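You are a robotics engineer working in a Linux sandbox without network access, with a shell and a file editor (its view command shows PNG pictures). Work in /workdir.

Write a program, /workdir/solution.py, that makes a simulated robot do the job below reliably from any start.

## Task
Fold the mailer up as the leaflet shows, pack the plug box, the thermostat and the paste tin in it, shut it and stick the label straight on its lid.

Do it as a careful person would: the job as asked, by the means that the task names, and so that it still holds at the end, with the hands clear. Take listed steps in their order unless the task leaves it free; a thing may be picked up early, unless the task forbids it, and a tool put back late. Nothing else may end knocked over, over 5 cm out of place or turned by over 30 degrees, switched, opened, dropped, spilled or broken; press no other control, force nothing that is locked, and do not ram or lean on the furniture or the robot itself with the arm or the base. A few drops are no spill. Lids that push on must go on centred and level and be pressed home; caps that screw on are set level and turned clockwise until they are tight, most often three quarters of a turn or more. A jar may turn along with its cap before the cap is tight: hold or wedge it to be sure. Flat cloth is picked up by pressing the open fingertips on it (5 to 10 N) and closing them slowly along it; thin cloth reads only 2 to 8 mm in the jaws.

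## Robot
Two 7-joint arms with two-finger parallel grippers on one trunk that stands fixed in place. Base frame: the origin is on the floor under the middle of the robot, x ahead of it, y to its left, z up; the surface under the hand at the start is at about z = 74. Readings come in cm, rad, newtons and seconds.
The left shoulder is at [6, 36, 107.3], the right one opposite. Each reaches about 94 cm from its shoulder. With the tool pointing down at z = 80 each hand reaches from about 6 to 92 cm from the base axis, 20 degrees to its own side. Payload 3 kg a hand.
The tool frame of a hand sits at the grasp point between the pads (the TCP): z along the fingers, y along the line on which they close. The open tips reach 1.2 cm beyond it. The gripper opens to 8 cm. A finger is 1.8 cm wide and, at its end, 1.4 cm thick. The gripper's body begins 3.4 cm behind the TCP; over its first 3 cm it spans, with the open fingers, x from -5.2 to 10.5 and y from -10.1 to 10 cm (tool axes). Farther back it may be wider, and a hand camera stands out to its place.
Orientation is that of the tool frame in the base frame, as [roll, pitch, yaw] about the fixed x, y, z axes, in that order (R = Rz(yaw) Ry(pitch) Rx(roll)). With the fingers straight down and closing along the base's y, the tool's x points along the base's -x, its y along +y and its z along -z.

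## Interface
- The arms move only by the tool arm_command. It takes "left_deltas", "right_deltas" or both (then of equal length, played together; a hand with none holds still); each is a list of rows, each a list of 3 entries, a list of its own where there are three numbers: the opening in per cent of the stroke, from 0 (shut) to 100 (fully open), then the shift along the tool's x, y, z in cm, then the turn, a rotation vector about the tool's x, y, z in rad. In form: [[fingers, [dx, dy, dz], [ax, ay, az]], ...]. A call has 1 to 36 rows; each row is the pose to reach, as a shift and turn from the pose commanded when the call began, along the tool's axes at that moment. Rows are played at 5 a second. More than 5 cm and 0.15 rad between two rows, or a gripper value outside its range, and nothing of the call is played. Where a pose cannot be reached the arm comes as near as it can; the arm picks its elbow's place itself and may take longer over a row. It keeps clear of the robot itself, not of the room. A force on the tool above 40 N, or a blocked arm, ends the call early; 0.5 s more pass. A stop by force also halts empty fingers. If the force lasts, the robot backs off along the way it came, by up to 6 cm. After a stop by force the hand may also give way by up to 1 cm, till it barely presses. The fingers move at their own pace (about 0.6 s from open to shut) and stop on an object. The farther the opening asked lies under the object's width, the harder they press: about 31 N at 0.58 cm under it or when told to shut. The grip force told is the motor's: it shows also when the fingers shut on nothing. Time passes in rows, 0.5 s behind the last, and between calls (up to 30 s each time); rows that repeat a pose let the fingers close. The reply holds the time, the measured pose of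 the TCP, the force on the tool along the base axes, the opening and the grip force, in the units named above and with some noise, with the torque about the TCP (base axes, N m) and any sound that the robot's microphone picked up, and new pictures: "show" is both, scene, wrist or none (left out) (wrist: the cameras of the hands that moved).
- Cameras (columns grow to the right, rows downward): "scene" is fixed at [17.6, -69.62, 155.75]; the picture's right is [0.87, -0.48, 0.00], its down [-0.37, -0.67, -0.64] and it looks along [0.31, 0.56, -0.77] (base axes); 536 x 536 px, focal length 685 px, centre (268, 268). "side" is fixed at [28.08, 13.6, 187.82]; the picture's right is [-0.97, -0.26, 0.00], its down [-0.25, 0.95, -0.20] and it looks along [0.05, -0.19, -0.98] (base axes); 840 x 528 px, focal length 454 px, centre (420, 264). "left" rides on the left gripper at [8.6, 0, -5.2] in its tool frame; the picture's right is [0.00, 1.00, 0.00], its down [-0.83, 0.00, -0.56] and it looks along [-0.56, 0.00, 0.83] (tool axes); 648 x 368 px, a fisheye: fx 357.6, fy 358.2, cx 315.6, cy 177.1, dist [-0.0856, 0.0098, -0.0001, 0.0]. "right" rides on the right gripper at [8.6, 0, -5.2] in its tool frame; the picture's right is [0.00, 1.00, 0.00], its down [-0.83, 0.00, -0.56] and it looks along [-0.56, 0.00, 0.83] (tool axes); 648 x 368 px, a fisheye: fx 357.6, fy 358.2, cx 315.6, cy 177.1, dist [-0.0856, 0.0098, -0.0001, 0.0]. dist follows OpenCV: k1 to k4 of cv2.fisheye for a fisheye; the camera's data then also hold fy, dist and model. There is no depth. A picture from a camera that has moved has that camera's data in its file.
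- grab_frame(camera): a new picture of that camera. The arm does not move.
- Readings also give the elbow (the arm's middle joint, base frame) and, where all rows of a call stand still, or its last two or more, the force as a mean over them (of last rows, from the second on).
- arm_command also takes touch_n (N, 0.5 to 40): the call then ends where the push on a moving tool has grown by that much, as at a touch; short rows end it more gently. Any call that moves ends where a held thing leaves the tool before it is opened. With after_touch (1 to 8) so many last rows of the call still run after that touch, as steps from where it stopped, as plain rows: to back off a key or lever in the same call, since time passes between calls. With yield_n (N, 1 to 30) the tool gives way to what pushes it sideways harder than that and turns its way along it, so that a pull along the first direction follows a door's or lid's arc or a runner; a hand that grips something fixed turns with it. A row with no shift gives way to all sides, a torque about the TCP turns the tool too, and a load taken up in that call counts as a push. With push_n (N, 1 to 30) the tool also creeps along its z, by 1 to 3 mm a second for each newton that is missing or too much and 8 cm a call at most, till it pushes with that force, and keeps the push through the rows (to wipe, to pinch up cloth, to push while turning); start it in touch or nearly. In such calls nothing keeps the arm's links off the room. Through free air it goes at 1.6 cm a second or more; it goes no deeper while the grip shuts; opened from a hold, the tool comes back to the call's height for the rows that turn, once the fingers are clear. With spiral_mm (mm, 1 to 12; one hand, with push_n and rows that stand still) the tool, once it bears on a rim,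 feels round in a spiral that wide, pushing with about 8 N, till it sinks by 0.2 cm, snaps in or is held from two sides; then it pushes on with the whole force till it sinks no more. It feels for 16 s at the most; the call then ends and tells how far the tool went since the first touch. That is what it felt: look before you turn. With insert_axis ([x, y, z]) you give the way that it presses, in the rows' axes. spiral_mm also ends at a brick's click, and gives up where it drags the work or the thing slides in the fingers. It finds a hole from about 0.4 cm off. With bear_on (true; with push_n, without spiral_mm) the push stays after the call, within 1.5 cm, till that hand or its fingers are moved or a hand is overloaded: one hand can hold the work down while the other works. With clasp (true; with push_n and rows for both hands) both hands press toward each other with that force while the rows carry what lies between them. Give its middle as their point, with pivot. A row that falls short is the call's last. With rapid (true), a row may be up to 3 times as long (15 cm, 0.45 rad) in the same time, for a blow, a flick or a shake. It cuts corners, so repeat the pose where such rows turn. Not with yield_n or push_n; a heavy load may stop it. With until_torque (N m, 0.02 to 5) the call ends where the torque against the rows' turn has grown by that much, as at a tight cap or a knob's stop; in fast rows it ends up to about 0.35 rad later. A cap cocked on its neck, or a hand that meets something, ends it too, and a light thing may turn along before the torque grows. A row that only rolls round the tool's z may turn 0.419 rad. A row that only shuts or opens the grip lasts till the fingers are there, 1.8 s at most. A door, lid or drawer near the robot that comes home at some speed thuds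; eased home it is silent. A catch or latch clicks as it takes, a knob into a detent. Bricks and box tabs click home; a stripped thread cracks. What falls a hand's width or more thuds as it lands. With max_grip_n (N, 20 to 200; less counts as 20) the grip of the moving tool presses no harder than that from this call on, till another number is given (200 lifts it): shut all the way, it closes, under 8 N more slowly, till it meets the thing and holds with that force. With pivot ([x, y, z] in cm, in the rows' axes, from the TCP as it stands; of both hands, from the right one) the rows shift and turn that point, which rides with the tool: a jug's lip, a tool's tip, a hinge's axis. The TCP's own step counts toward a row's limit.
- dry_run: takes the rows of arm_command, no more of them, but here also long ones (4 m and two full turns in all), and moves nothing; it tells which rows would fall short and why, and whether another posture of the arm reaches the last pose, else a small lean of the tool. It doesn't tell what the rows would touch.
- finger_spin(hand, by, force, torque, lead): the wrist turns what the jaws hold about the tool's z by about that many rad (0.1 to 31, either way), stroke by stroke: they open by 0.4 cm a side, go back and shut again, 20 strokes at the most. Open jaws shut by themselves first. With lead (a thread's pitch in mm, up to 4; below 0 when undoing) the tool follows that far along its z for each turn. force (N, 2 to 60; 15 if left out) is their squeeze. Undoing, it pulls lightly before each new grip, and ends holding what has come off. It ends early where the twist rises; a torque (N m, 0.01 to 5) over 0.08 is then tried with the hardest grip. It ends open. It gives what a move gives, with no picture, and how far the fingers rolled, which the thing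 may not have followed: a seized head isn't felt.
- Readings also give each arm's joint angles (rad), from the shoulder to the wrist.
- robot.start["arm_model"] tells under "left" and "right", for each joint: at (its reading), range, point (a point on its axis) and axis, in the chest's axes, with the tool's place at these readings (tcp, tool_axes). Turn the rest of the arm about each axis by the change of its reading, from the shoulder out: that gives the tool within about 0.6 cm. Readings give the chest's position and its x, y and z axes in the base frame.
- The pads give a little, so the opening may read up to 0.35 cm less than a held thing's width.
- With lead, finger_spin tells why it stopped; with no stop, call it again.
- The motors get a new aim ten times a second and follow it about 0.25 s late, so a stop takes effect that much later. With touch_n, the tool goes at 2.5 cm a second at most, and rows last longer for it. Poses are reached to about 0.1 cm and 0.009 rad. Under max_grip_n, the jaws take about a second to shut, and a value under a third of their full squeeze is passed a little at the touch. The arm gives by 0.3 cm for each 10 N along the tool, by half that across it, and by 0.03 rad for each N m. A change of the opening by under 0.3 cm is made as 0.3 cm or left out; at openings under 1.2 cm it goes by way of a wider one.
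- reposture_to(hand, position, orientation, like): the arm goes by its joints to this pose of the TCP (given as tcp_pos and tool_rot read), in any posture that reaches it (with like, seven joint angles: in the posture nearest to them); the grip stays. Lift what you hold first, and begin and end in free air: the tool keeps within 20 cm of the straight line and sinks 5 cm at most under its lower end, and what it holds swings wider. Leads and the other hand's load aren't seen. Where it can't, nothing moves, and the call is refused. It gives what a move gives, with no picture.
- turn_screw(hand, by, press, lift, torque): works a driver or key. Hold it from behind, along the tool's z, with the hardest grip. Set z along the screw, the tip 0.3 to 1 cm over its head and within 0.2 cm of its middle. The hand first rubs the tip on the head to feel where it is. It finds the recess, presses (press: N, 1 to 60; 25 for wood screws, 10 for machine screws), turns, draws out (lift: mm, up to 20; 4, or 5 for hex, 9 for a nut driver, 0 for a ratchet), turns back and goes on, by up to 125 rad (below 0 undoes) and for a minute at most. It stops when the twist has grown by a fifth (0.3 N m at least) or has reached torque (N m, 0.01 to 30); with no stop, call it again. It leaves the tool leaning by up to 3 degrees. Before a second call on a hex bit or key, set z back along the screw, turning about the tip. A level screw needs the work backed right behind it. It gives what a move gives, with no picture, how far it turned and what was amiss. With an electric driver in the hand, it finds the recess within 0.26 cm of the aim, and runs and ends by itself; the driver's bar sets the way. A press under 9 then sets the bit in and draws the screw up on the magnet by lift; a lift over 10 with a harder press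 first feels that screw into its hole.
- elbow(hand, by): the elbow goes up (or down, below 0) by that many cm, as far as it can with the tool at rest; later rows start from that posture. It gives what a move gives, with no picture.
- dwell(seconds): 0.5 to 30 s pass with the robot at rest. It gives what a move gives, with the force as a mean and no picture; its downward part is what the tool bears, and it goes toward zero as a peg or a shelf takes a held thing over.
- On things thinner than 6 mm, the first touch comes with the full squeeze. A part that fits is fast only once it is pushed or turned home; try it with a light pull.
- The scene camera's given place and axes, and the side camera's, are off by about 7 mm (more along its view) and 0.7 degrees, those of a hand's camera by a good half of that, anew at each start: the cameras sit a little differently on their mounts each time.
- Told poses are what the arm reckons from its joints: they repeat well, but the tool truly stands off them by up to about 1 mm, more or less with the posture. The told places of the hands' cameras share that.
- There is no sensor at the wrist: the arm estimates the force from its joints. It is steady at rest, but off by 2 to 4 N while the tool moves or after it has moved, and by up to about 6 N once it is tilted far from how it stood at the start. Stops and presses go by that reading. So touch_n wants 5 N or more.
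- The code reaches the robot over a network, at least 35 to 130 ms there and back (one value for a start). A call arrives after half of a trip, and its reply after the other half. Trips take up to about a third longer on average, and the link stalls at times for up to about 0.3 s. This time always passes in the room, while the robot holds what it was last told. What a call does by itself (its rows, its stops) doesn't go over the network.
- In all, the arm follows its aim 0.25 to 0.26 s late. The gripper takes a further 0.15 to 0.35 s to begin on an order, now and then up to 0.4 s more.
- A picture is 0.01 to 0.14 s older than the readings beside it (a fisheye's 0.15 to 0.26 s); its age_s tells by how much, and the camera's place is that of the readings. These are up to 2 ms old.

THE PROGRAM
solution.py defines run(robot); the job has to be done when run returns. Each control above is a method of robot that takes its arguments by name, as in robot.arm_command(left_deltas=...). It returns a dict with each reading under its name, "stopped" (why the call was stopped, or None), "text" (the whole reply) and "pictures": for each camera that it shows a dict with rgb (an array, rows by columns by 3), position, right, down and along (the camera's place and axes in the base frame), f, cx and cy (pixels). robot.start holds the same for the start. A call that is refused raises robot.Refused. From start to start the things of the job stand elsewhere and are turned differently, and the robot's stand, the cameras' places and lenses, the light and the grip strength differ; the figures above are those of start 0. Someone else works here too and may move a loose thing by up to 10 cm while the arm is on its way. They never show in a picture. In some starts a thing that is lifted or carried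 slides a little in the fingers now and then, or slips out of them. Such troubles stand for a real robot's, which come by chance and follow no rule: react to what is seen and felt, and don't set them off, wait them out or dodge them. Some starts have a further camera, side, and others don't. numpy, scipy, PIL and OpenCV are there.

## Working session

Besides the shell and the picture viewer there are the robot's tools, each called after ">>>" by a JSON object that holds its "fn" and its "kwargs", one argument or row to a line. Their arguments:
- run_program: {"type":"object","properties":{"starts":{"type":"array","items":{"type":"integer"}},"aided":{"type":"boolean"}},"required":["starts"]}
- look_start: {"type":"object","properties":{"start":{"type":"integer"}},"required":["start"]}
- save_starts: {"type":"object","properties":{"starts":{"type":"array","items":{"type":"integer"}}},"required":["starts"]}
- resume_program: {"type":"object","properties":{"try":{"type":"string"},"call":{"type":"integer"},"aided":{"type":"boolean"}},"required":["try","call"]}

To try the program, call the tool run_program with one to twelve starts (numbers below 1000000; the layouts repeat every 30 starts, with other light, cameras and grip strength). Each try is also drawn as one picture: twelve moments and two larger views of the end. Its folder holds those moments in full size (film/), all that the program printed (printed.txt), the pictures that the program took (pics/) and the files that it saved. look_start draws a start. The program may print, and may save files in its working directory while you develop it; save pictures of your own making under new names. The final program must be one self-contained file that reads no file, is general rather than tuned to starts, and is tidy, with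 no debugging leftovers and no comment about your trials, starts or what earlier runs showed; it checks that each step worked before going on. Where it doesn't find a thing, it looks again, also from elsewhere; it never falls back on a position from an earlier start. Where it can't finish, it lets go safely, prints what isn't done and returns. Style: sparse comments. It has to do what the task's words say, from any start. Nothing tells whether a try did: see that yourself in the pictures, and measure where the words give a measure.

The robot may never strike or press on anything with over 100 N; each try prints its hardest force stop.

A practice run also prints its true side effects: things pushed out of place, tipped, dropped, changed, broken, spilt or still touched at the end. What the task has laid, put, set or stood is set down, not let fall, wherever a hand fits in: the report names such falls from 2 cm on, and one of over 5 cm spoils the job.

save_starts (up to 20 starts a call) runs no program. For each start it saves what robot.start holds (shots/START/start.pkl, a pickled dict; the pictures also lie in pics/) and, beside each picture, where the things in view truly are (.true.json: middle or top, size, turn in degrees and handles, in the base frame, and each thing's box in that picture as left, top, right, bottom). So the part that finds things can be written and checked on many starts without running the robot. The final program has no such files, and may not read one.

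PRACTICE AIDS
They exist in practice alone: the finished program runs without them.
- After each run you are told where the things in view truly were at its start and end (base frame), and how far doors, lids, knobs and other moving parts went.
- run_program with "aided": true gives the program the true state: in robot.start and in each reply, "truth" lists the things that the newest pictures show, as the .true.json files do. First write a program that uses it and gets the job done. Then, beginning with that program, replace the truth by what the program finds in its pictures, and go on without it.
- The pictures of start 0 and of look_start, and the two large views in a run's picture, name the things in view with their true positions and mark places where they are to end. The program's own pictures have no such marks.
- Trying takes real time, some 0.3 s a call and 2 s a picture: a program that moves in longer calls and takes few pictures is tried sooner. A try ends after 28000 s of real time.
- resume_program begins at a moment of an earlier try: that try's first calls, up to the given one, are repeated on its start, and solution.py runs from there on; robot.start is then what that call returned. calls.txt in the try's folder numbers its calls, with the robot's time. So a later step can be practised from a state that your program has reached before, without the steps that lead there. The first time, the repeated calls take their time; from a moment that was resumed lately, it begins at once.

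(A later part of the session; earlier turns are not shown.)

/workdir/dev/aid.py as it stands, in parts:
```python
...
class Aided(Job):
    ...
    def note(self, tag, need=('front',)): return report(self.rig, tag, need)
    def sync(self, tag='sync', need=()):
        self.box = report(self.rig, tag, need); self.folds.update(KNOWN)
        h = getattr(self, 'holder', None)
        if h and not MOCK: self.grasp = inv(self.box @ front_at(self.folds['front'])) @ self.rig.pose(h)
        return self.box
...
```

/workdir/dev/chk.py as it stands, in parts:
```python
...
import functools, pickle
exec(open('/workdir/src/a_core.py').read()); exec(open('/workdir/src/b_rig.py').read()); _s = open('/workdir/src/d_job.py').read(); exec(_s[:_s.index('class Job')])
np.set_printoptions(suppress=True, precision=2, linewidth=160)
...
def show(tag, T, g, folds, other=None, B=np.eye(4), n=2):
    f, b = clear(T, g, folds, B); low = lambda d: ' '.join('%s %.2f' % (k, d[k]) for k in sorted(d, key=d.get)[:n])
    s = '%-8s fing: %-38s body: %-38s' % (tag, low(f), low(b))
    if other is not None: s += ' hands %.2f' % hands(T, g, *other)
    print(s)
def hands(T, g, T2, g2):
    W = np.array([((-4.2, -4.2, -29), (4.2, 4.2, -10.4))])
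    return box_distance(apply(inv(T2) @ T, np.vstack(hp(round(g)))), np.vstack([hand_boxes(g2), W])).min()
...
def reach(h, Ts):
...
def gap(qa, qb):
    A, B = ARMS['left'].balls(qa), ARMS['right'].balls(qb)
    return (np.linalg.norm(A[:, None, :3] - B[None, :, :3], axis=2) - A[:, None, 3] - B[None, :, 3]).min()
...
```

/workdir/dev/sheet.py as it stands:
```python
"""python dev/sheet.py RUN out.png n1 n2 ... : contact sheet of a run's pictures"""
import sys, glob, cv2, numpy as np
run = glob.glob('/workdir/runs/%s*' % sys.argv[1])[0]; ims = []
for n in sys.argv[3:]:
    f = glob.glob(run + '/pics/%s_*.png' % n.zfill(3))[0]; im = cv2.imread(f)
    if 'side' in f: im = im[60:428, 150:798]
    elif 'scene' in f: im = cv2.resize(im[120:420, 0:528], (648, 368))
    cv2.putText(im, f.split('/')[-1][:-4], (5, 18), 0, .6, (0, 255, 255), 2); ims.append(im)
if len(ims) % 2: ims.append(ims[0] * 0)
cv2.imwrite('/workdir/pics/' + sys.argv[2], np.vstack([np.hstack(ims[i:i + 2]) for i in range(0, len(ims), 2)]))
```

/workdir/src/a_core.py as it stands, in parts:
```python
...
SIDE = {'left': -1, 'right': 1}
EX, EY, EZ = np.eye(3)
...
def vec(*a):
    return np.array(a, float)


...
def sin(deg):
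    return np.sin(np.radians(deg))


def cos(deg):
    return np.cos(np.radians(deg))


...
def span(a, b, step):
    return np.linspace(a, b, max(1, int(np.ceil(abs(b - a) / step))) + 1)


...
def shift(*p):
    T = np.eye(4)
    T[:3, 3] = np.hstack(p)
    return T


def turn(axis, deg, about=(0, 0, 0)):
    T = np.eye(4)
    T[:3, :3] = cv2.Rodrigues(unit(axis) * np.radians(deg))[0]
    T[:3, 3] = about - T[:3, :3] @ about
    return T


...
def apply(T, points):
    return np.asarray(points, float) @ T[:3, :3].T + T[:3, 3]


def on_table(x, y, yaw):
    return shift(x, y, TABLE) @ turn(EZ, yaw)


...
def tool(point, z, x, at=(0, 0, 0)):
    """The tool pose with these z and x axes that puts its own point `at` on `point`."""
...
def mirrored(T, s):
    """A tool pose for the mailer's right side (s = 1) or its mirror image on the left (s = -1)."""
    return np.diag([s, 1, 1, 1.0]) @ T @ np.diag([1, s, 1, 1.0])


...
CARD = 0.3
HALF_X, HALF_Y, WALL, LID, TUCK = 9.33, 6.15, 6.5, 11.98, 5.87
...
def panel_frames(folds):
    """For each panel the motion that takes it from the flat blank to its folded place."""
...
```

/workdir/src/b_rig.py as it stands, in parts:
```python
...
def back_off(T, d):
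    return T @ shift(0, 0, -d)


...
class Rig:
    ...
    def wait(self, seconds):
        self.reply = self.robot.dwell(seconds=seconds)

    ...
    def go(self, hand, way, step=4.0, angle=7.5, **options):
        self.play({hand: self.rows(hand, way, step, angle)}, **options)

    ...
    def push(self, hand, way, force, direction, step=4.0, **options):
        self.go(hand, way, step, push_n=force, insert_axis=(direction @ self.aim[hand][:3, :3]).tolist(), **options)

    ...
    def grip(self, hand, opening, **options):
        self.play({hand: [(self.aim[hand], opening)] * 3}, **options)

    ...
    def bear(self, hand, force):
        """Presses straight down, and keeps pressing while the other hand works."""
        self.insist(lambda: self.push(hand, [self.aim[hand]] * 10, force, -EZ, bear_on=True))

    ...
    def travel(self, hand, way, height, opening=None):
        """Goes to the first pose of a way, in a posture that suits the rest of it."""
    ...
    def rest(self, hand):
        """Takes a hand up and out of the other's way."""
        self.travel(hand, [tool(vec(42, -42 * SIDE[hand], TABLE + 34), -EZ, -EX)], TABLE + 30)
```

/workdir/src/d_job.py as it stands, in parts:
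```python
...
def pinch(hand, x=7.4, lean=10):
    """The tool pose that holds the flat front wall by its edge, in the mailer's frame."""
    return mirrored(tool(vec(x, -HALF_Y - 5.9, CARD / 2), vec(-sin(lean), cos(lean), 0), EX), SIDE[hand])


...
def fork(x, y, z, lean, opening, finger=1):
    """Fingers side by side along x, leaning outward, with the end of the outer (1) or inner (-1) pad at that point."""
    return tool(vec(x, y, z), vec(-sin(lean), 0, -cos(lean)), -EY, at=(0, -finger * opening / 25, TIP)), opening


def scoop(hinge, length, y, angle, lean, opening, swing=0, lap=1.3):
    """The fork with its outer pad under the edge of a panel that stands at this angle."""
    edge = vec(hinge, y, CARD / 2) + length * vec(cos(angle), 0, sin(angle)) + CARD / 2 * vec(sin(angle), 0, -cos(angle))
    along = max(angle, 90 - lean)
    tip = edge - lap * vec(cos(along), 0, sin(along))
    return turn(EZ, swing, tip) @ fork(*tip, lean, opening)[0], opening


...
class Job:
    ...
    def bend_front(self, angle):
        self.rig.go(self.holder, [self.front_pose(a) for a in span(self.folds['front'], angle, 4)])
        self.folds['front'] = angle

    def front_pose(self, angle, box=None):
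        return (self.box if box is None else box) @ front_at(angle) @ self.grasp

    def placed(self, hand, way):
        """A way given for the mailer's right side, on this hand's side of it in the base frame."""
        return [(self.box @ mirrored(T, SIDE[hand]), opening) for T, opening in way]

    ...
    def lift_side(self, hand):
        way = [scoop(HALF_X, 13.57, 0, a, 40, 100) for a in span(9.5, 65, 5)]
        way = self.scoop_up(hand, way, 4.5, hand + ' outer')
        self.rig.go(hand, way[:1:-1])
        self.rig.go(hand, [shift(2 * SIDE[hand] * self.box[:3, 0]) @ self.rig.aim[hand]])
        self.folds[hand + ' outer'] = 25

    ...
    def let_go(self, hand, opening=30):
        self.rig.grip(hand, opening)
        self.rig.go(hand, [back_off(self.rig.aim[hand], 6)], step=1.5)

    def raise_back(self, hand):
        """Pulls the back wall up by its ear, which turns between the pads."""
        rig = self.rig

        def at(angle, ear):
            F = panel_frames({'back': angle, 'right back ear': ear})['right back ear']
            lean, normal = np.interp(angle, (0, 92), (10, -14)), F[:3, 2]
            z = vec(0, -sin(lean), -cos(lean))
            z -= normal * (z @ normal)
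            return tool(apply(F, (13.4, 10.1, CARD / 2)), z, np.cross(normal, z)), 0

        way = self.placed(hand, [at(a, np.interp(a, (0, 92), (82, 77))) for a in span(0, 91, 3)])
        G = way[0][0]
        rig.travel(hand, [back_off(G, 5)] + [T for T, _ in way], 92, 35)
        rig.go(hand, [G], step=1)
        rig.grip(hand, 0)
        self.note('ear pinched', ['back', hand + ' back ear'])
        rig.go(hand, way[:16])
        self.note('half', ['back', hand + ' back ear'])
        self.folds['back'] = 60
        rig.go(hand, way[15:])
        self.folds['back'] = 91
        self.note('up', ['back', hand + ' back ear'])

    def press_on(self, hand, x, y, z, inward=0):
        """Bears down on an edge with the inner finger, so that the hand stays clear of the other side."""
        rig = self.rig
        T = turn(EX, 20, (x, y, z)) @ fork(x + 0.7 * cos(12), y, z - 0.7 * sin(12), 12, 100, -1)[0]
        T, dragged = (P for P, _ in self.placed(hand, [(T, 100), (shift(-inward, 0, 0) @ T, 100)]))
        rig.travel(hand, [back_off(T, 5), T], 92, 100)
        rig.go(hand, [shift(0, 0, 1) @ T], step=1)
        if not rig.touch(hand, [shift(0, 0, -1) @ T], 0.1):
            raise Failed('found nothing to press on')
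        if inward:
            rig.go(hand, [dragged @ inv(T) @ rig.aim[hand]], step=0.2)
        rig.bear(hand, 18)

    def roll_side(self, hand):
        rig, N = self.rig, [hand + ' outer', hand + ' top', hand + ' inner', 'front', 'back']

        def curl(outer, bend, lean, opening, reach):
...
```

View /workdir/pics/a.png

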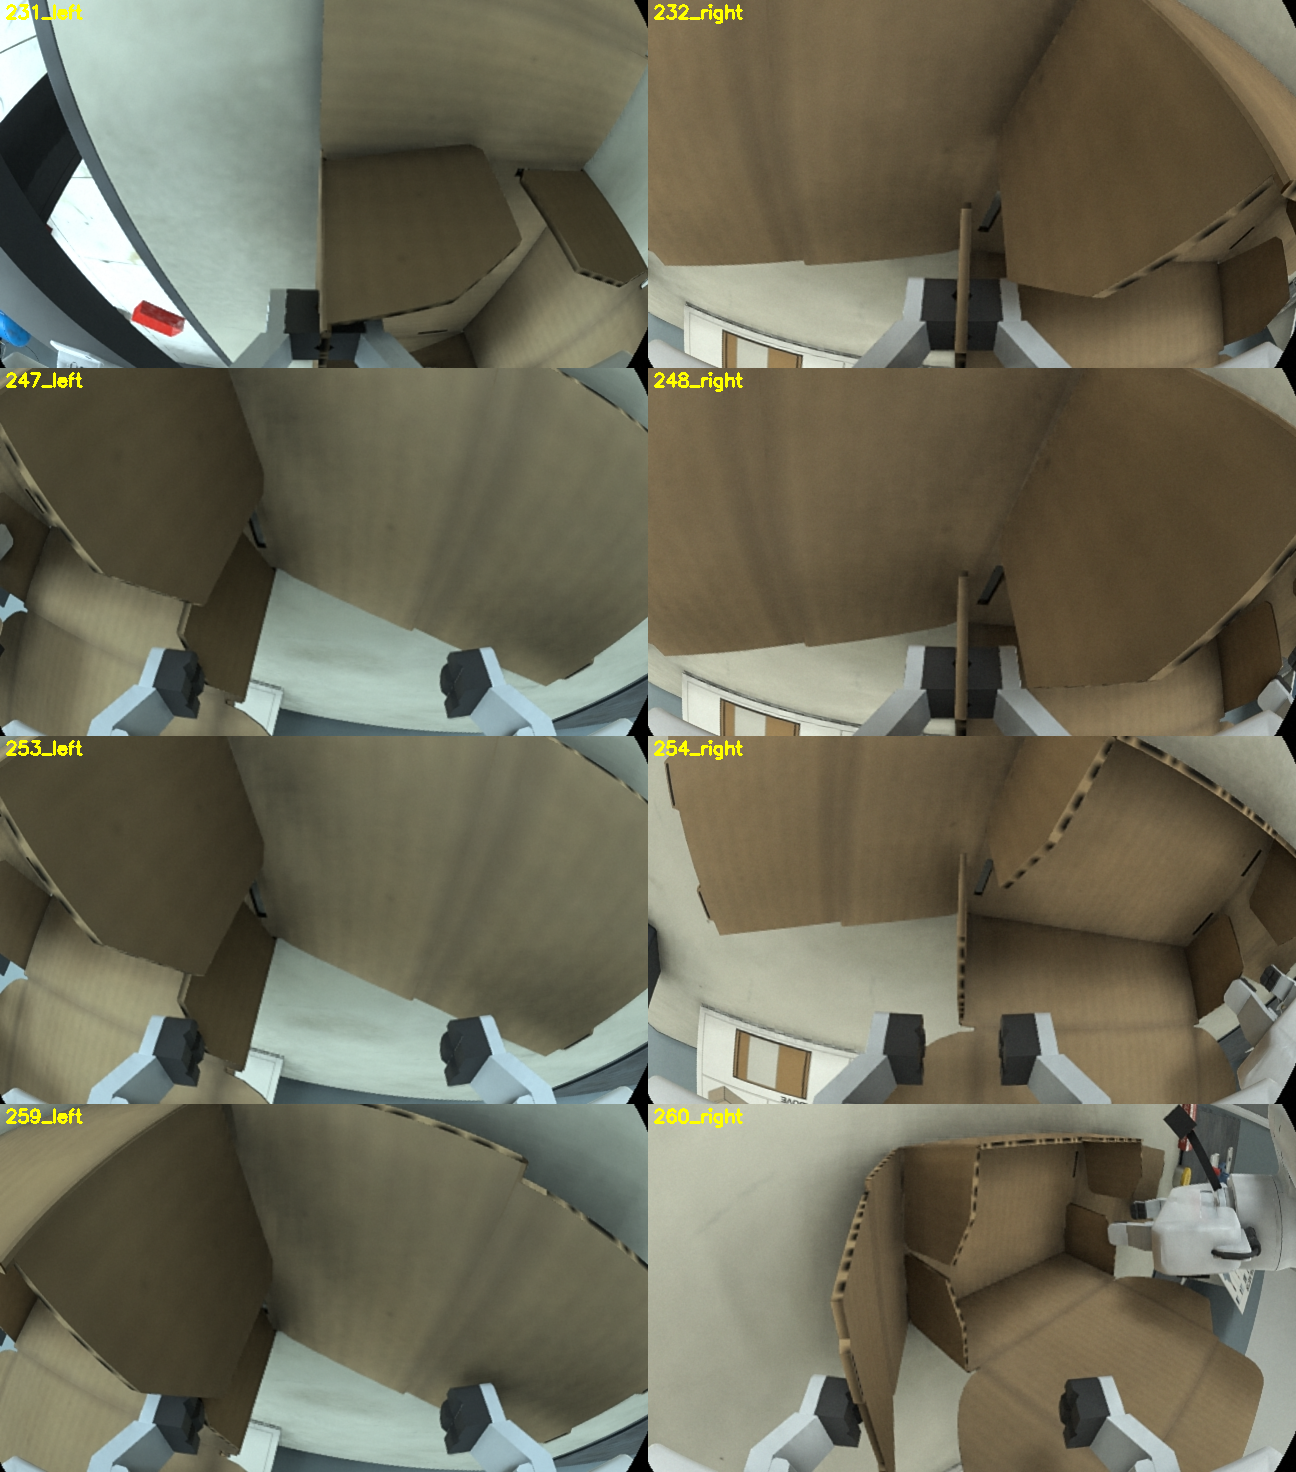

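```bash
cd /workdir
cat > /tmp/q.py <<'E'
exec(open('/workdir/dev/chk.py').read())
def ear_pose(angle, ear, lean, pt=(13.4,10.1)):
    F = panel_frames({'back': angle, 'right back ear': ear})['right back ear']; normal = F[:3, 2]
    z = vec(0, -sin(lean), -cos(lean)); z -= normal * (z @ normal)
    return tool(apply(F, (*pt, CARD / 2)), z, np.cross(normal, z))
def curl(outer, bend, lean, opening, reach, y, tilt, yaw):
    F = panel_frames({'right outer': outer, 'right top': bend / 2, 'right inner': bend / 2})['right inner']
    pad = apply(F, (16.52 + reach, y, 0))
    back = pad + 1.45 * vec(-cos(lean), 0, sin(lean))
    p = pad - F[:3, 2] * max(0, (back - pad) @ F[:3, 2])
    return turn(EZ, yaw, p) @ turn(EX, tilt, p) @ fork(*p, lean, opening, -1)[0], opening
keys = [(92, 70, 28, 80, 3.9), (92, 110, 14, 62, 4.1), (92, 150, 0, 38, 4.5), (92, 180, 0, 12, 3.6)]
folds = {'front': 85, 'back': 90, 'left front ear': 90, 'left back ear': 90, 'right front ear': 82, 'right back ear': 98, 'right outer': 20}
H = ear_pose(90, 98, -14, (12.8, 10.6))
show('hold', H, 4, folds)
for bx, by, byaw in ((52, 7, -90), (56, 7, -90), (56, 0, -90), (56, 0, -105), (56, 0, -75), (60, 0, -90)):
    B = on_table(bx, by, byaw)
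    qr = reach('right', [B @ H])[-1]
    for y, tilt, yaw in ((-2, 12, 8), (-2.5, 10, 10), (-2, 15, 15)):
        out = []
        for k in keys:
            T, g = curl(*k, y, tilt, yaw); T = mirrored(T, -1)
            ql = reach('left', [B @ T])
            out.append('%.1f/%.1f' % (hands(T, g, H, 4), gap(ql[-1], qr) if ql is not None else -99))
        print(bx, by, byaw, '|', y, tilt, yaw, out)
for k in keys:
    T, g = curl(*k, -2, 12, 8); show(str(k[1]), mirrored(T, -1), g, dict(folds, **{'left outer': k[0], 'left top': k[1]/2, 'left inner': k[1]/2}), n=3)
for lean in (10, 20, 30, 40):
    print(lean, reach('right', [on_table(52, 7, -90) @ ear_pose(0, 82, lean)]))
E
python /tmp/q.py
```

```text
hold     fing: right back ear 0.01 right front ear 1.69 body: right wing -0.13 front -0.12          
52 7 -90 | -2 12 8 ['1.3/6.4', '-0.7/4.2', '0.1/6.5', '0.3/7.7']
52 7 -90 | -2.5 10 10 ['1.3/6.3', '-0.4/4.2', '0.3/6.4', '0.7/7.6']
52 7 -90 | -2 15 15 ['1.5/6.9', '0.0/2.9', '1.0/7.2', '1.5/8.5']
56 7 -90 | -2 12 8 ['1.3/6.4', '-0.7/5.5', '0.1/6.5', '0.3/7.7']
56 7 -90 | -2.5 10 10 ['1.3/6.5', '-0.4/5.4', '0.3/6.4', '0.7/7.6']
56 7 -90 | -2 15 15 ['1.5/6.9', '0.0/4.7', '1.0/7.2', '1.5/8.5']
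56 0 -90 | -2 12 8 ['1.3/6.8', '-0.7/8.0', '0.1/6.5', '0.3/7.7']
56 0 -90 | -2.5 10 10 ['1.3/7.1', '-0.4/7.9', '0.3/6.4', '0.7/7.6']
56 0 -90 | -2 15 15 ['1.5/7.2', '0.0/7.7', '1.0/7.2', '1.5/8.5']
56 0 -105 | -2 12 8 ['1.3/6.7', '-0.7/5.1', '0.1/6.5', '0.3/7.7']
56 0 -105 | -2.5 10 10 ['1.3/6.9', '-0.4/5.0', '0.3/6.4', '0.7/7.6']
56 0 -105 | -2 15 15 ['1.5/7.1', '0.0/4.7', '1.0/7.2', '1.5/8.5']
56 0 -75 | -2 12 8 ['1.3/6.4', '-0.7/9.1', '0.1/6.3', '0.3/7.3']
56 0 -75 | -2.5 10 10 ['1.3/6.9', '-0.4/8.4', '0.3/6.4', '0.7/7.4']
56 0 -75 | -2 15 15 ['1.5/6.9', '0.0/8.9', '1.0/6.6', '1.5/7.6']
60 0 -90 | -2 12 8 ['1.3/7.5', '-0.7/7.0', '0.1/6.5', '0.3/7.7']
60 0 -90 | -2.5 10 10 ['1.3/7.7', '-0.4/7.0', '0.3/6.4', '0.7/7.6']
60 0 -90 | -2 15 15 ['1.5/7.7', '0.0/6.9', '1.0/7.2', '1.5/8.5']
70       fing: left inner -0.14 left outer 1.13 left front ear 1.43 body: left wing 2.69 lid 3.43 front 3.60    
110      fing: left inner -0.13 left outer -0.05 left front ear 0.22 body: left top 1.80 left inner 1.83 left outer 2.12
150      fing: left outer -0.15 left inner -0.12 left front ear -0.06 body: left top 0.12 left inner 0.24 left outer 0.40
180      fing: left inner -0.15 left outer -0.14 left top -0.13 body: left top 0.34 left outer 0.47 left inner 0.50
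10 [[0.31 0.78 0.21 1.7  0.08 0.77 0.4 ]]
20 [[0.29 0.86 0.22 1.52 0.12 1.03 0.36]]
30 [[0.29 0.98 0.22 1.3  0.15 1.3  0.34]]
40 [[0.29 1.15 0.23 1.01 0.18 1.6  0.35]]
```

```bash
cd /workdir && python - <<'E'
s=open('/tmp/q.py').read(); exec(s[:s.index('keys =')])
keys = [(92, 70, 28, 90, 3.9), (92, 90, 24, 85, 3.9), (92, 110, 18, 72, 4.1), (92, 130, 10, 58, 4.3), (92, 150, 3, 40, 4.2), (92, 180, 0, 12, 3.6)]
folds = {'front': 85, 'back': 90, 'left front ear': 90, 'left back ear': 90, 'right front ear': 82, 'right back ear': 98, 'right outer': 20}
for ear, lean, pt in ((98,-10,(13,11)), (102,-12,(13,11)),(102,-12,(13.2,10.8))):
    H = ear_pose(90, ear, lean, pt); folds['right back ear'] = ear
    show('hold', H, 4, folds, n=3)
    for y, tilt, yaw in ((-3.8, 8, 8), (-3.5, 10, 12), (-3.8, 5, 15), (-3.8,8,0)):
        print(y, tilt, yaw, ['%.1f' % hands(mirrored(curl(*k, y, tilt, yaw)[0], -1), k[3], H, 4) for k in keys])
for k in keys:
    T, g = curl(*k, -3.8, 8, 8); show(str(k[1]), mirrored(T, -1), g, dict(folds, **{'left outer': k[0], 'left top': k[1]/2, 'left inner': k[1]/2}), n=4)
E
```

```text
hold     fing: right back ear 0.01 right front ear 1.69 back 2.50 body: right wing -0.15 lid -0.15 front 0.82 
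-3.8 8 8 ['1.9', '1.0', '1.0', '1.3', '1.6', '1.9']
-3.5 10 12 ['2.0', '1.1', '1.2', '1.5', '1.9', '2.4']
-3.8 5 15 ['1.8', '0.8', '0.9', '1.1', '1.5', '2.0']
-3.8 8 0 ['1.7', '0.9', '0.4', '0.5', '0.5', '0.6']
hold     fing: right back ear 0.01 right front ear 1.50 back 2.32 body: lid -0.11 right wing -0.10 front 0.47 
-3.8 8 8 ['2.3', '1.3', '1.2', '1.4', '1.0', '1.4']
-3.5 10 12 ['2.3', '1.4', '1.5', '1.6', '1.4', '1.9']
-3.8 5 15 ['2.1', '1.1', '1.2', '1.3', '1.0', '1.7']
-3.8 8 0 ['2.1', '1.2', '0.6', '0.6', '0.6', '0.7']
hold     fing: right back ear 0.01 right front ear 1.28 back 2.52 body: lid -0.14 right wing -0.03 front 0.37 
-3.8 8 8 ['2.1', '1.2', '1.0', '1.2', '0.9', '1.3']
-3.5 10 12 ['2.1', '1.3', '1.3', '1.4', '1.2', '1.8']
-3.8 5 15 ['1.9', '0.9', '0.9', '1.2', '0.9', '1.5']
-3.8 8 0 ['1.9', '1.2', '0.3', '0.4', '0.4', '0.5']
70       fing: left inner -0.08 left outer 1.83 left front ear 1.98 left top 2.35 body: front 3.67 left inner 3.81 left top 3.82 left wing 4.11
90       fing: left inner -0.13 left outer 1.34 left front ear 1.52 front 1.87 body: left top 2.74 left inner 2.76 front 2.82 left outer 3.04
110      fing: left inner -0.14 left outer 0.59 left front ear 0.78 front 1.56 body: left top 1.75 left inner 1.79 left outer 2.02 front 2.10
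130      fing: left inner -0.12 left outer 0.19 left front ear 0.41 left top 1.00 body: left top 0.93 left inner 0.98 left outer 1.21 front 1.42
150      fing: left inner -0.13 left outer -0.01 left front ear 0.21 left top 0.49 body: left top 0.43 left inner 0.54 left outer 0.69 front 0.84
180      fing: left inner -0.15 left outer -0.14 left top -0.08 left front ear 0.07 body: left top 0.55 left outer 0.66 front 0.68 left inner 0.69
```

```bash
cd /workdir && python - <<'E'
s=open('src/d_job.py').read()
i=s.index('    def raise_back'); 
s=s[:i]+'''    def raise_back(self, hand):
        """Pulls the back wall up by its ear, which turns between the pads, and bears down on it."""
        rig = self.rig

        def at(angle):
            F = panel_frames({'back': angle, 'right back ear': np.interp(angle, (45, 80), (82, 98))})['right back ear']
            lean, normal = max(32 - angle, -13), F[:3, 2]
            z = vec(0, -sin(lean), -cos(lean))
            z -= normal * (z @ normal)
            return tool(apply(F, (13.2, 10.8, CARD / 2)), z, np.cross(normal, z)), 0

        way = self.placed(hand, map(at, span(0, 90, 3)))
        G = way[0][0]
        rig.travel(hand, [back_off(G, 5)] + [T for T, _ in way], 92, 35)
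        rig.go(hand, [G], step=1)
        rig.grip(hand, 0, max_grip_n=22)
        self.note('ear pinched', ['back', hand + ' back ear'])
        rig.go(hand, way[:16])
        self.note('half', ['back', hand + ' back ear'])
        self.folds['back'] = 60
        rig.push(hand, way[15:], 10, -EZ)
        self.folds['back'] = 90
        self.note('up', ['back', hand + ' back ear'])
        rig.grip(hand, 0, max_grip_n=200)
        rig.bear(hand, 15)
        self.note('bear', ['back', hand + ' back ear'])

    def roll_side(self, hand, y=-3.6):
        rig, N = self.rig, [hand + ' outer', hand + ' top', hand + ' inner', 'front', 'back']

        def curl(outer, bend, lean, opening, reach):
            """The inner finger on the inner wall's face."""
            F = panel_frames({'right outer': outer, 'right top': bend / 2, 'right inner': bend / 2})['right inner']
            pad = apply(F, (16.52 + reach, y, 0))
            back = pad + 1.45 * vec(-cos(lean), 0, sin(lean))
            pad -= F[:3, 2] * max(0, (back - pad) @ F[:3, 2])
            aside = np.interp(bend, (16, 70), (0, 1))
            return turn(EZ, 12 * aside, pad) @ turn(EX, 10 * aside, pad) @ fork(*pad, lean, opening, -1)[0], opening

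        way = self.placed(hand, [scoop(HALF_X, 13.57, -2, a, np.interp(a, (60, 100), (40, 30)), np.interp(a, (40, 80), (100, 50)))
                                 for a in span(10, 100, 5)])
        outside = shift(2.5 * SIDE[hand] * self.box[:3, 0]) @ way[0][0]
        rig.travel(hand, [shift(0, 0, 8) @ outside, outside] + [T for T, _ in way], 96, 100)
        rig.go(hand, [outside] + way[:10], step=1)
        self.note('55', N)
        rig.go(hand, way[9:], step=1)
        self.note('100', N)
        rig.wait(4)
        rig.go(hand, way[:4:-1])
        self.note('back', N)
        keys = np.array([(35, 4, 30, 0, 3.2), (70, 16, 30, 0, 3.4), (92, 16, 30, 25, 3.6), (92, 45, 30, 62, 3.8), (92, 70, 28, 90, 3.9),
                         (92, 90, 24, 85, 3.9), (92, 110, 18, 72, 4.1), (92, 130, 10, 58, 4.3), (92, 150, 3, 40, 4.2), (92, 180, 0, 12, 3.6)])
        parts = [self.placed(hand, [curl(*(a + t * (b - a))) for t in span(0, 1, 0.15)]) for a, b in zip(keys, keys[1:])]
        rig.go(hand, [(shift(3 * SIDE[hand] * self.box[:3, 0]) @ rig.aim[hand], 100)])
        rig.go(hand, [(shift(4 * SIDE[hand] * self.box[:3, 0]) @ parts[0][0][0], 100)])
        rig.grip(hand, 0)
        for part, key in zip(parts, keys[1:]):
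            rig.go(hand, part, step=1)
            if key[1] > 16 or key[0] > 90:
                self.note(key[1], N)
                print(re.findall('[^\\n]*(?:sound|click)[^\\n]*', rig.reply['text']))
'''
open('src/d_job.py','w').write(s)
E
cat > dev/h4.py <<'E'

def run(robot):
    J = Aided(robot); rig = J.rig; J.regain('left')
    if MOCK:
        J.grasp = pinch('left'); rig.travel('left', [J.front_pose(90)], 92, 0); rig.rest('right')
    J.raise_back('right')
    J.bend_front(82); J.let_go('left'); J.holder = None; J.sync('free', ['front', 'back', 'left back ear'])
    J.roll_side('left')
    print(list(rig.reply.keys()))
    J.let_go('left', 40); J.sync('done', ['front', 'back', 'left inner'])
E
FOLDS='{"front":90,"left front ear":80,"right front ear":82,"left back ear":80,"right back ear":82,"left outer":17,"right outer":25}' ./mk h4 15 -90.6 52.3 6.9
```

```text
  mock: call 7 ['raise_back', 'push'] r:front 0.3
  mock: call 8 ['raise_back', 'grip'] r:front 0.3 r:lid 0.2 r:right wing 0.3
  mock: call 9 ['insist', 'push'] r:front 0.3 r:lid 0.2 r:right wing 0.3
  mock: call 24 ['run', 'roll_side'] arms 1.6
  mock: call 25 ['run', 'roll_side'] arms 1.0
  mock: call 26 ['run', 'roll_side'] arms 0.4
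  mock: call 27 ['run', 'roll_side'] arms 0.5
  mock: call 28 ['run', 'roll_side'] arms 0.9
  mock: call 29 ['run', 'roll_side'] arms 1.1
  mock: call 30 ['let_go', 'grip'] arms 1.5
  mock: call 31 ['run', 'let_go'] arms 1.7
mock ok 31 calls 63 s
```

>>> {"fn": "resume_program", "kwargs": {
  "try": "052_start15",
  "call": 177,
  "aided": true
}}

```text
start 15: the program crashed; ended at 426 s after 42 calls; force stops 1, the hardest at 42 N; side effects: order box lid is still touched; order box right back ear is still touched; order box left inner is still touched; picture: runs/054_start15/film.png
truly, at the start (base frame, cm): mailer middle [54.0, -5.3, 74.1], turned -83.0 degrees; plug box middle [47.8, 32.7, 74.9], turned -22.0 degrees; mailer inside top [54.4, -5.3, 74.3], turned -83.0 degrees; thermostat middle [82.0, 23.6, 76.2], turned 160.0 degrees; paste tin middle [58.5, 25.8, 75.2], turned 167.0 degrees; label middle [64.7, -35.7, 81.5], turned -121.0 degrees; label feeder middle [66.9, -37.0, 77.7], turned -121.0 degrees; mailer left inner wall middle [51.6, 14.3, 74.1], turned to 0.0 degrees (shut 90.0, open 0.0); mailer right inner wall middle [56.4, -24.9, 74.1], turned to 0.0 degrees (shut 90.0, open 0.0); mailer right wall top middle [56.0, -21.4, 74.1], turned to 0.0 degrees (shut 90.0, open 0.0); mailer right outer wall middle [55.5, -17.8, 74.1], turned to 0.0 degrees (shut 90.0, open 0.0); mailer right back ear middle [64.6, -15.9, 74.1], turned to 0.0 degrees (shut 90.0, open 0.0); mailer left wall top middle [52.1, 10.8, 74.1], turned to 0.0 degrees (shut 90.0, open 0.0); mailer left outer wall middle [52.5, 7.2, 74.1], turned to 0.0 degrees (shut 90.0, open 0.0); mailer right front ear middle [46.2, -18.1, 74.1], turned to -0.0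 degrees (shut 90.0, open 0.0); mailer right lid wing middle [73.9, -13.6, 74.1], turned to 0.0 degrees (shut 90.0, open 0.0)
truly, at the end (base frame, cm): mailer middle [51.9, 6.0, 74.1], turned -86.0 degrees; plug box middle [46.0, 54.0, 74.9], turned 0.0 degrees; mailer inside top [52.3, 6.0, 74.3], turned -86.0 degrees; thermostat middle [66.0, 54.0, 76.2], turned 160.0 degrees; label middle [64.7, -35.7, 81.5], turned -121.0 degrees; mailer right back ear middle [56.0, -2.0, 77.3], turned to 104.5 degrees (shut 90.0, open 0.0); mailer left inner wall middle [51.1, 16.4, 84.3], turned to -32.6 degrees (shut 90.0, open 0.0); mailer right outer wall middle [52.9, -6.4, 75.2], turned to 19.5 degrees (shut 90.0, open 0.0); mailer right front ear middle [48.3, -3.7, 77.9], turned to 82.7 degrees (shut 90.0, open 0.0); mailer left wall top middle [51.2, 15.2, 81.0], turned to 9.3 degrees (shut 90.0, open 0.0); mailer right wall top middle [53.1, -9.8, 76.4], turned to 1.2 degrees (shut 90.0, open 0.0); mailer back wall middle [58.0, 6.4, 77.4], turned to 90.0 degrees (shut 90.0, open 0.0); mailer left lid wing middle [57.6, 17.1, 86.7], turned to 0.4 degrees (shut 90.0, open 0.0); mailer right lid wing middle [59.3, -4.1, 86.7], turned to 0.3 degrees (shut 90.0, open 0.0); mailer left front ear middle [46.9, 14.6, 77.9], turned to 90.8 degrees (shut 90.0, open 0.0); mailer left outer wall middle [51.2, 15.3, 77.4], turned to 90.4 degrees (shut 90.0, open 0.0)
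truly, parts that move: mailer left inner wall turns from 90 (shut) to 0 (open) degrees: 0 at the start, -46.7 to 8.9 on the way, -32.6 at the end; mailer right inner wall turns from 90 (shut) to 0 (open) degrees: 0 at the start, 0 to 1.3 on the way, 1.2 at the end; mailer right wall top turns from 90 (shut) to 0 (open) degrees: 0 at the start, 0 to 1.3 on the way, 1.2 at the end; mailer right outer wall turns from 90 (shut) to 0 (open) degrees: 0 at the start, 0 to 25.1 on the way, 19.5 at the end; mailer right back ear turns from 90 (shut) to 0 (open) degrees: 0 at the start, 0 to 104.5 on the way, 104.5 at the end; mailer left wall top turns from 90 (shut) to 0 (open) degrees: 0 at the start, -6.6 to 10.1 on the way, 9.3 at the end; mailer left outer wall turns from 90 (shut) to 0 (open) degrees: 0 at the start, 0 to 91.1 on the way, 90.4 at the end; mailer right front ear turns from 90 (shut) to 0 (open) degrees: -0 at the start, -0 to 83.1 on the way, 82.7 at the end
resume: box [52.3  6.9] -90.6 z0.05 t0 |front=89 LFE=79 LO=17 RFE=83 RBE=82 RO=25 | l [-7.46 -6.19  6.15] F[ 0  0 -2] w0.28 | r [21.12 -0.03  6.65] F[-3  0  1] w8.00
ear pinched: box [52.3  6.9] -90.6 z0.05 t0 |front=90 back=0 LFE=79 LO=17 RBE=82 RO=25 | l [-7.48 -6.2   6.14] F[ 0  1 -1] w0.28 | r [ 9.58 10.8   4.37] F[1 0 1] w0.28
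half: box [52.2  6.9] -91.1 z0.05 t0 |front=90 back=43 LFE=80 LO=16 RFE=83 RBE=82 RO=23 | l [-7.43 -6.21  6.11] F[-1 -1 -2] w0.28 | r [9.58 6.7  6.43] F[0 2 0] w0.28
up: box [52.   6.9] -91.7 z0.05 t0 |front=90 back=80 LFE=80 LBE=80 LO=13 RFE=83 RBE=98 RO=19 | l [-7.47 -6.17  6.12] F[-4 -4 -1] w0.28 | r [8.38 2.71 5.27] F[2 4 9] w0.28
bear: box [52.   6.9] -91.1 z0.05 t0 |front=90 back=83 LFE=80 LBE=80 LO=13 RFE=83 RBE=98 RO=19 | l [-7.5  -6.08  6.12] F[-3 -3 -1] w0.28 | r [8.34 2.43 5.05] F[ 3 -2 15] w0.28
free: box [52.   6.9] -90.6 z0.05 t0 |front=80 back=84 LFE=78 RFE=83 RBE=99 RO=19 | l [-8.46 -7.45 11.92] F[ 1  1 -1] w2.38 | r [8.3  2.39 4.98] F[ 2 -2 14] w0.28
55: box [51.9  6.9] -89.4 z0.05 t1 |back=86 LFE=79 LO=50 LT=4 LI=4 RFE=83 RBE=100 RO=19 | l [-14.86  -1.62  13.1 ] F[ 1 -2 -4] w6.50 | r [8.29 2.24 4.81] F[ 1 -3 14] w0.28
100: box [51.7  6.8] -87.7 z0.05 t0 |back=86 LT=10 LI=9 RFE=83 RBE=101 RO=19 | l [-6.48 -1.31 14.29] F[-1  0 -1] w4.06 | r [8.17 2.2  4.78] F[ 0 -4 14] w0.28
back: box [51.7  6.8] -87.7 z0.05 t0 |back=87 LFE=78 LO=49 LT=1 LI=1 RFE=83 RBE=101 RO=19 | l [-17.64  -0.85  10.27] F[ 3  0 -1] w7.96 | r [8.18 2.16 4.71] F[-1 -4 15] w0.28
Traceback (most recent call last):
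  File "solution.py", line 813, in run
    J.roll_side('left')
    ~~~~~~~~~~~^^^^^^^^
  File "solution.py", line 744, in roll_side
    rig.go(hand, part, step=1)
    ~~~~~~^^^^^^^^^^^^^^^^^^^^
  File "solution.py", line 367, in go
    self.play({hand: self.rows(hand, way, step, angle)}, **options)
    ~~~~~~~~~^^^^^^^^^^^^^^^^^^^^^^^^^^^^^^^^^^^^^^^^^^^^^^^^^^^^^^
  File "solution.py", line 354, in play
    raise Stopped(self.reply['stopped'] or short)
<run_path>.Stopped: stopped in row 7 (left hand): the force on the tool passed its limit at 42 N (the readings are from after the stop); the commanded pose is now the measured one
```

```bash
cd /workdir && python - <<'E'
s=open('src/d_job.py').read()
s=s.replace("(45, 80), (82, 98))","(45, 80), (82, 96))").replace("max(32 - angle, -13)","max(30 - angle, -17)").replace("(13.2, 10.8, CARD / 2)","(13.2, 11.1, CARD / 2)")
s=s.replace("rig.bear(hand, 15)\n","rig.bear(hand, 26)\n").replace("rig.push(hand, way[15:], 10, -EZ)","rig.push(hand, way[15:], 15, -EZ)")
s=s.replace("scoop(HALF_X, 13.57, -2, a,","scoop(HALF_X, 13.57, 0, a,").replace("for a in span(10, 100, 5)])","for a in span(10, 95, 5)])")
s=s.replace("[(35, 4, 30, 0, 3.2), (70, 16, 30, 0, 3.4), (92, 16, 30, 25, 3.6), (92, 45, 30, 62, 3.8)","[(42, 4, 30, 0, 4), (70, 12, 30, 0, 4.4), (90, 16, 30, 25, 4.8), (90, 45, 30, 62, 4.4)")
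s=s.replace("""        rig.go(hand, [(shift(3 * SIDE[hand] * self.box[:3, 0]) @ rig.aim[hand], 100)])
        rig.go(hand, [(shift(4 * SIDE[hand] * self.box[:3, 0]) @ parts[0][0][0], 100)])
        rig.grip(hand, 0)
""","""        rig.go(hand, [(shift(7 * SIDE[hand] * self.box[:3, 0]) @ rig.aim[hand], 100)])
        rig.grip(hand, 0)
        rig.go(hand, [shift(3 * SIDE[hand] * self.box[:3, 0]) @ parts[0][0][0]])
""").replace("self.note('back', N)","self.sync('back', N)")
open('src/d_job.py','w').write(s)
s=open('dev/h4.py').read().replace("J.sync('free',","rig.bear('right', 26); J.sync('free',")
open('dev/h4.py','w').write(s)
E
FOLDS='{"front":90,"left front ear":80,"right front ear":82,"left back ear":80,"right back ear":82,"left outer":17,"right outer":25}' ./mk h4 15 -90.6 52.3 6.9
```

```text
  mock: call 7 ['raise_back', 'push'] r:front 0.1 r:right front ear 0.4 arms 2.2
  mock: call 8 ['raise_back', 'grip'] r:front 0.1 r:right front ear 0.4 arms 2.2
  mock: call 9 ['insist', 'push'] r:front 0.1 r:right front ear 0.4 arms 2.2
  mock: call 10 ['run', 'bend_front'] arms 2.2
  mock: call 13 ['insist', 'push'] r:front -0.1 r:right front ear 0.2
  mock: call 25 ['run', 'roll_side'] arms 1.2
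  mock: call 26 ['run', 'roll_side'] arms 0.3
  mock: call 27 ['run', 'roll_side'] arms -0.5
  mock: call 28 ['run', 'roll_side'] arms -0.5
  mock: call 29 ['run', 'roll_side'] arms -0.1
  mock: call 30 ['run', 'roll_side'] arms 0.3
  mock: call 31 ['let_go', 'grip'] arms 0.8
  mock: call 32 ['run', 'let_go'] arms 0.8
mock ok 32 calls 63 s
```

>>> {"fn": "resume_program", "kwargs": {
  "try": "052_start15",
  "call": 177,
  "aided": true
}}

```text
start 15: the program ran to its end; ended at 449 s after 84 calls; force stops 0; side effects: order box lid is still touched; order box right back ear is still touched; picture: runs/055_start15/film.png
truly, at the start (base frame, cm): mailer middle [54.0, -5.3, 74.1], turned -83.0 degrees; plug box middle [47.8, 32.7, 74.9], turned -22.0 degrees; mailer inside top [54.4, -5.3, 74.3], turned -83.0 degrees; thermostat middle [82.0, 23.6, 76.2], turned 160.0 degrees; paste tin middle [58.5, 25.8, 75.2], turned 167.0 degrees; label middle [64.7, -35.7, 81.5], turned -121.0 degrees; label feeder middle [66.9, -37.0, 77.7], turned -121.0 degrees; mailer left inner wall middle [51.6, 14.3, 74.1], turned to 0.0 degrees (shut 90.0, open 0.0); mailer right inner wall middle [56.4, -24.9, 74.1], turned to 0.0 degrees (shut 90.0, open 0.0); mailer right wall top middle [56.0, -21.4, 74.1], turned to 0.0 degrees (shut 90.0, open 0.0); mailer right outer wall middle [55.5, -17.8, 74.1], turned to 0.0 degrees (shut 90.0, open 0.0); mailer right back ear middle [64.6, -15.9, 74.1], turned to 0.0 degrees (shut 90.0, open 0.0); mailer left wall top middle [52.1, 10.8, 74.1], turned to 0.0 degrees (shut 90.0, open 0.0); mailer left outer wall middle [52.5, 7.2, 74.1], turned to 0.0 degrees (shut 90.0, open 0.0); mailer right front ear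 middle [46.2, -18.1, 74.1], turned to -0.0 degrees (shut 90.0, open 0.0); mailer right lid wing middle [73.9, -13.6, 74.1], turned to 0.0 degrees (shut 90.0, open 0.0)
truly, at the end (base frame, cm): mailer middle [52.3, 7.1, 74.1], turned -89.0 degrees; plug box middle [46.0, 54.0, 74.9], turned 0.0 degrees; mailer inside top [52.7, 7.1, 74.3], turned -89.0 degrees; thermostat middle [66.0, 54.0, 76.2], turned 160.0 degrees; paste tin middle [57.0, 54.0, 75.2], turned 167.0 degrees; label middle [64.7, -35.7, 81.5], turned -121.0 degrees; mailer right back ear middle [55.7, -1.5, 77.2], turned to 97.4 degrees (shut 90.0, open 0.0); mailer right outer wall middle [52.5, -5.3, 75.3], turned to 20.4 degrees (shut 90.0, open 0.0); mailer left front ear middle [47.8, 16.6, 77.9], turned to 78.4 degrees (shut 90.0, open 0.0); mailer right front ear middle [48.1, -2.3, 77.9], turned to 82.7 degrees (shut 90.0, open 0.0); mailer right wall top middle [52.5, -8.6, 76.5], turned to 1.2 degrees (shut 90.0, open 0.0); mailer right lid wing middle [58.2, -3.4, 86.7], turned to 0.3 degrees (shut 90.0, open 0.0); mailer back wall middle [58.3, 7.2, 77.4], turned to 92.2 degrees (shut 90.0, open 0.0); mailer left back ear middle [55.5, 16.6, 77.2], turned to 79.8 degrees (shut 90.0, open 0.0); mailer right inner wall middle [52.5, -11.9, 77.9], turned to 1.2 degrees (shut 90.0, open 0.0); mailer left lid wing middle [57.9, 17.8, 86.7], turned to 0.4 degrees (shut 90.0, open 0.0)
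truly, parts that move: mailer left inner wall turns from 90 (shut) to 0 (open) degrees: 0 at the start, 0 to 1.2 on the way, 1 at the end; mailer right inner wall turns from 90 (shut) to 0 (open) degrees: 0 at the start, 0 to 1.3 on the way, 1.2 at the end; mailer right wall top turns from 90 (shut) to 0 (open) degrees: 0 at the start, 0 to 1.3 on the way, 1.2 at the end; mailer right outer wall turns from 90 (shut) to 0 (open) degrees: 0 at the start, 0 to 25.1 on the way, 20.4 at the end; mailer right back ear turns from 90 (shut) to 0 (open) degrees: 0 at the start, 0 to 97.6 on the way, 97.4 at the end; mailer left wall top turns from 90 (shut) to 0 (open) degrees: 0 at the start, 0 to 1.1 on the way, 0.8 at the end; mailer left outer wall turns from 90 (shut) to 0 (open) degrees: 0 at the start, 0 to 16.8 on the way, 0.4 at the end; mailer right front ear turns from 90 (shut) to 0 (open) degrees: -0 at the start, -0 to 82.9 on the way, 82.7 at the end
 w0.28
free: box [52.3  7. ] -90.0 z-0.05 t0 |front=80 back=92 LFE=78 RFE=83 RBE=98 RO=20 | l [-8.42 -7.63 11.94] F[ 1  1 -1] w2.38 | r [8.4  1.86 4.5 ] F[ 3 -6 26] w0.28
55: box [52.3  7.1] -89.4 z-0.05 t0 |front=80 back=92 LFE=78 LBE=80 RFE=83 RBE=97 RO=20 | l [-14.72   0.19  13.06] F[ 2 -1 -3] w6.49 | r [8.49 1.83 4.48] F[ 1 -4 26] w0.28
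100: box [52.3  7.1] -89.4 z-0.05 t0 |back=92 RFE=83 RBE=97 RO=20 | l [-7.28  0.14 14.44] F[ 1  0 -2] w4.00 | r [8.48 1.85 4.48] F[ 0 -3 25] w0.28
back: box [52.3  7.1] -89.4 z-0.05 t0 |back=92 LFE=78 LT=1 LI=1 RFE=83 RBE=97 RO=20 | l [-17.34   0.18  10.27] F[ 2  0 -2] w8.00 | r [8.48 1.87 4.47] F[ 1 -4 27] w0.28
45.0: box [52.3  7.1] -89.4 z-0.05 t0 |back=92 LFE=78 LBE=80 RFE=83 RBE=97 RO=20 | l [-9.12 -3.29 10.58] F[ 2 -1 -2] w4.97 | r [8.47 1.89 4.45] F[ 0 -3 25] w0.28
[]
70.0: box [52.3  7.1] -89.4 z-0.05 t0 |back=92 LFE=78 LBE=80 LO=0 RFE=83 RBE=97 RO=20 | l [-8.67 -2.71  7.97] F[ 1  0 -1] w7.18 | r [8.47 1.89 4.45] F[ 0 -3 25] w0.28
[]
90.0: box [52.3  7.1] -89.4 z-0.05 t0 |front=80 back=92 LFE=78 LBE=80 LO=0 RFE=83 RBE=97 RO=20 | l [-8.25 -2.78  6.87] F[ 0  0 -1] w6.86 | r [8.47 1.89 4.44] F[-1 -2 25] w0.28
[]
110.0: box [52.3  7.1] -89.4 z-0.05 t0 |front=78 back=92 LFE=83 LBE=80 LO=0 RFE=83 RBE=97 RO=20 | l [-7.7  -3.    5.88] F[ 1  1 -2] w5.87 | r [8.47 1.9  4.44] F[ 0 -3 26] w0.28
[]
130.0: box [52.3  7.1] -89.4 z-0.05 t0 |front=77 back=92 LFE=87 LBE=80 LO=0 RFE=83 RBE=97 RO=20 | l [-7.59 -3.17  4.95] F[ 0  0 -1] w4.68 | r [8.46 1.9  4.44] F[ 1 -3 26] w0.28
[]
150.0: box [52.3  7.1] -89.4 z-0.05 t0 |front=76 back=92 LFE=88 LBE=80 LO=0 RFE=83 RBE=97 RO=20 | l [-8.02 -3.48  4.33] F[ 1 -1 -1] w3.22 | r [8.45 1.9  4.43] F[ 2 -5 28] w0.28
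[]
180.0: box [52.3  7.1] -89.4 z-0.05 t0 |back=92 LFE=90 LBE=80 LO=0 LT=1 RFE=83 RBE=97 RO=20 | l [-8.92 -3.72  4.22] F[1 0 0] w1.01 | r [8.44 1.9  4.43] F[ 1 -2 25] w0.28
[]
['stopped', 'text', 'clock', 'left_tcp_pos', 'left_tool_rot', 'left_wrist_force', 'left_torque', 'left_grip_width', 'left_grasp_force', 'left_joint angles', 'left_elbow', 'right_tcp_pos', 'right_tool_rot', 'right_wrist_force', 'right_still pressing with', 'right_torque', 'right_grip_width', 'right_grasp_force', 'right_joint angles', 'right_elbow', "left joints allow a turn about the tool's z of", 'chest position', 'chest axes', 'truth', 'pictures']
done: box [52.3  7.1] -89.4 z-0.05 t0 |back=92 LFE=78 LBE=80 RFE=83 RBE=97 RO=20 | l [-9.08 -4.69 10.13] F[ 0  0 -2] w3.22 | r [8.42 1.9  4.45] F[ 0 -2 26] w0.28
```

```bash
cd /workdir && cat dev/h2.py; python - <<'E'
s=open('/tmp/q.py').read(); exec(s[:s.index('keys =')])
keys = [(92, 70, 28, 90, 3.9), (92, 90, 24, 85, 3.9), (92, 110, 18, 72, 4.1), (92, 130, 10, 58, 4.3), (92, 150, 3, 40, 4.2), (92, 180, 0, 12, 3.6)]
folds = {'front': 85, 'back': 92, 'left front ear': 90, 'left back ear': 90, 'right front ear': 82, 'right back ear': 98, 'right outer': 20}
for ear, lean, pt in ((97,-17,(13.2,10.7)), (100,-14,(13.2,10.7)),(97,-14,(12.8,10.9))):
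    H = ear_pose(92, ear, lean, pt); folds['right back ear'] = ear
    show('hold', H, 4, folds, n=4); print(H[:3,3])
    for y, tilt, yaw in ((-3.6, 10, 12), (-3.9, 15, 15), (-4, 12, 20), (-4.2,14,12)):
        print(y, tilt, yaw, ['%.1f' % hands(mirrored(curl(*k, y, tilt, yaw)[0], -1), k[3], H, 4) for k in keys])
for k in keys:
    T, g = curl(*k, -3.9, 15, 15); show(str(k[1]), mirrored(T, -1), g, dict(folds, **{'left outer': k[0], 'left top': k[1]/2, 'left inner': k[1]/2}), n=4)
E
```

```text
def run(robot):
    J = Aided(robot); rig = J.rig; J.regain('right')
    if MOCK:
        J.grasp = pinch('right'); rig.travel('right', [J.front_pose(90)], 92, 0); rig.rest('left')
    J.fold_back_ear('left'); J.sync('LBE', ['left back ear'])
    J.lift_side('left'); J.sync('LS', ['left outer'])
    J.change_hands(); J.sync('changed', ['front'])
    J.fold_front_ear('right'); J.sync('RFE', ['right front ear'])
    J.fold_back_ear('right'); J.sync('RBE', ['right back ear'])
    J.lift_side('right'); J.sync('RS', ['right outer'])
hold     fing: right back ear 0.01 right front ear 1.09 right outer 2.40 back 2.65 body: front -0.12 right front ear -0.00 lid 0.20 right wing 0.33
[8.49 1.83 4.55]
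-3.6 10 12 ['1.6', '0.3', '-0.4', '-0.1', '0.3', '0.7']
-3.9 15 15 ['2.0', '1.2', '0.6', '1.0', '1.6', '2.1']
-4 12 20 ['1.9', '1.2', '0.4', '0.9', '1.4', '2.2']
-4.2 14 12 ['2.1', '1.3', '0.6', '1.0', '1.5', '2.0']
hold     fing: right back ear 0.01 right front ear 1.09 right outer 2.52 back 2.59 body: lid -0.11 front -0.03 right wing -0.01 right front ear 0.68
[8.27 1.86 4.55]
-3.6 10 12 ['1.6', '1.1', '0.5', '0.9', '1.2', '1.7']
-3.9 15 15 ['2.4', '1.8', '1.5', '2.0', '2.2', '2.9']
-4 12 20 ['2.3', '1.5', '1.3', '1.8', '2.4', '3.1']
-4.2 14 12 ['2.5', '1.9', '1.6', '1.9', '1.9', '2.5']
hold     fing: right back ear 0.01 right front ear 1.59 back 2.30 lid 2.57 body: lid -0.15 right wing -0.14 front 0.01 right front ear 0.31
[8.54 2.21 4.77]
-3.6 10 12 ['1.6', '1.1', '0.4', '0.8', '1.2', '1.6']
-3.9 15 15 ['2.4', '1.8', '1.5', '2.0', '2.5', '3.0']
-4 12 20 ['2.3', '1.5', '1.3', '1.8', '2.4', '3.1']
-4.2 14 12 ['2.5', '1.8', '1.5', '2.0', '2.4', '2.9']
70       fing: left inner -0.15 left outer 1.42 left front ear 1.60 left top 1.91 body: left wing 3.48 left inner 3.65 left top 3.67 front 3.77
90       fing: left inner -0.14 left outer 0.96 left front ear 1.14 left back ear 1.55 body: left top 2.56 left inner 2.57 left outer 2.86 front 2.93
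110      fing: left inner -0.12 left outer 0.27 left front ear 0.46 front 1.20 body: left top 1.56 left inner 1.57 left outer 1.82 left front ear 2.02
130      fing: left inner -0.13 left outer -0.05 left front ear 0.16 front 0.44 body: left top 0.70 left inner 0.73 left outer 0.93 front 1.15
150      fing: left outer -0.14 left inner -0.12 left front ear 0.03 front 0.12 body: left top 0.30 left outer 0.38 front 0.41 left inner 0.41
180      fing: left inner -0.15 left outer -0.14 left top -0.13 left front ear -0.06 body: front 0.37 left top 0.40 left outer 0.51 left front ear 0.61
```

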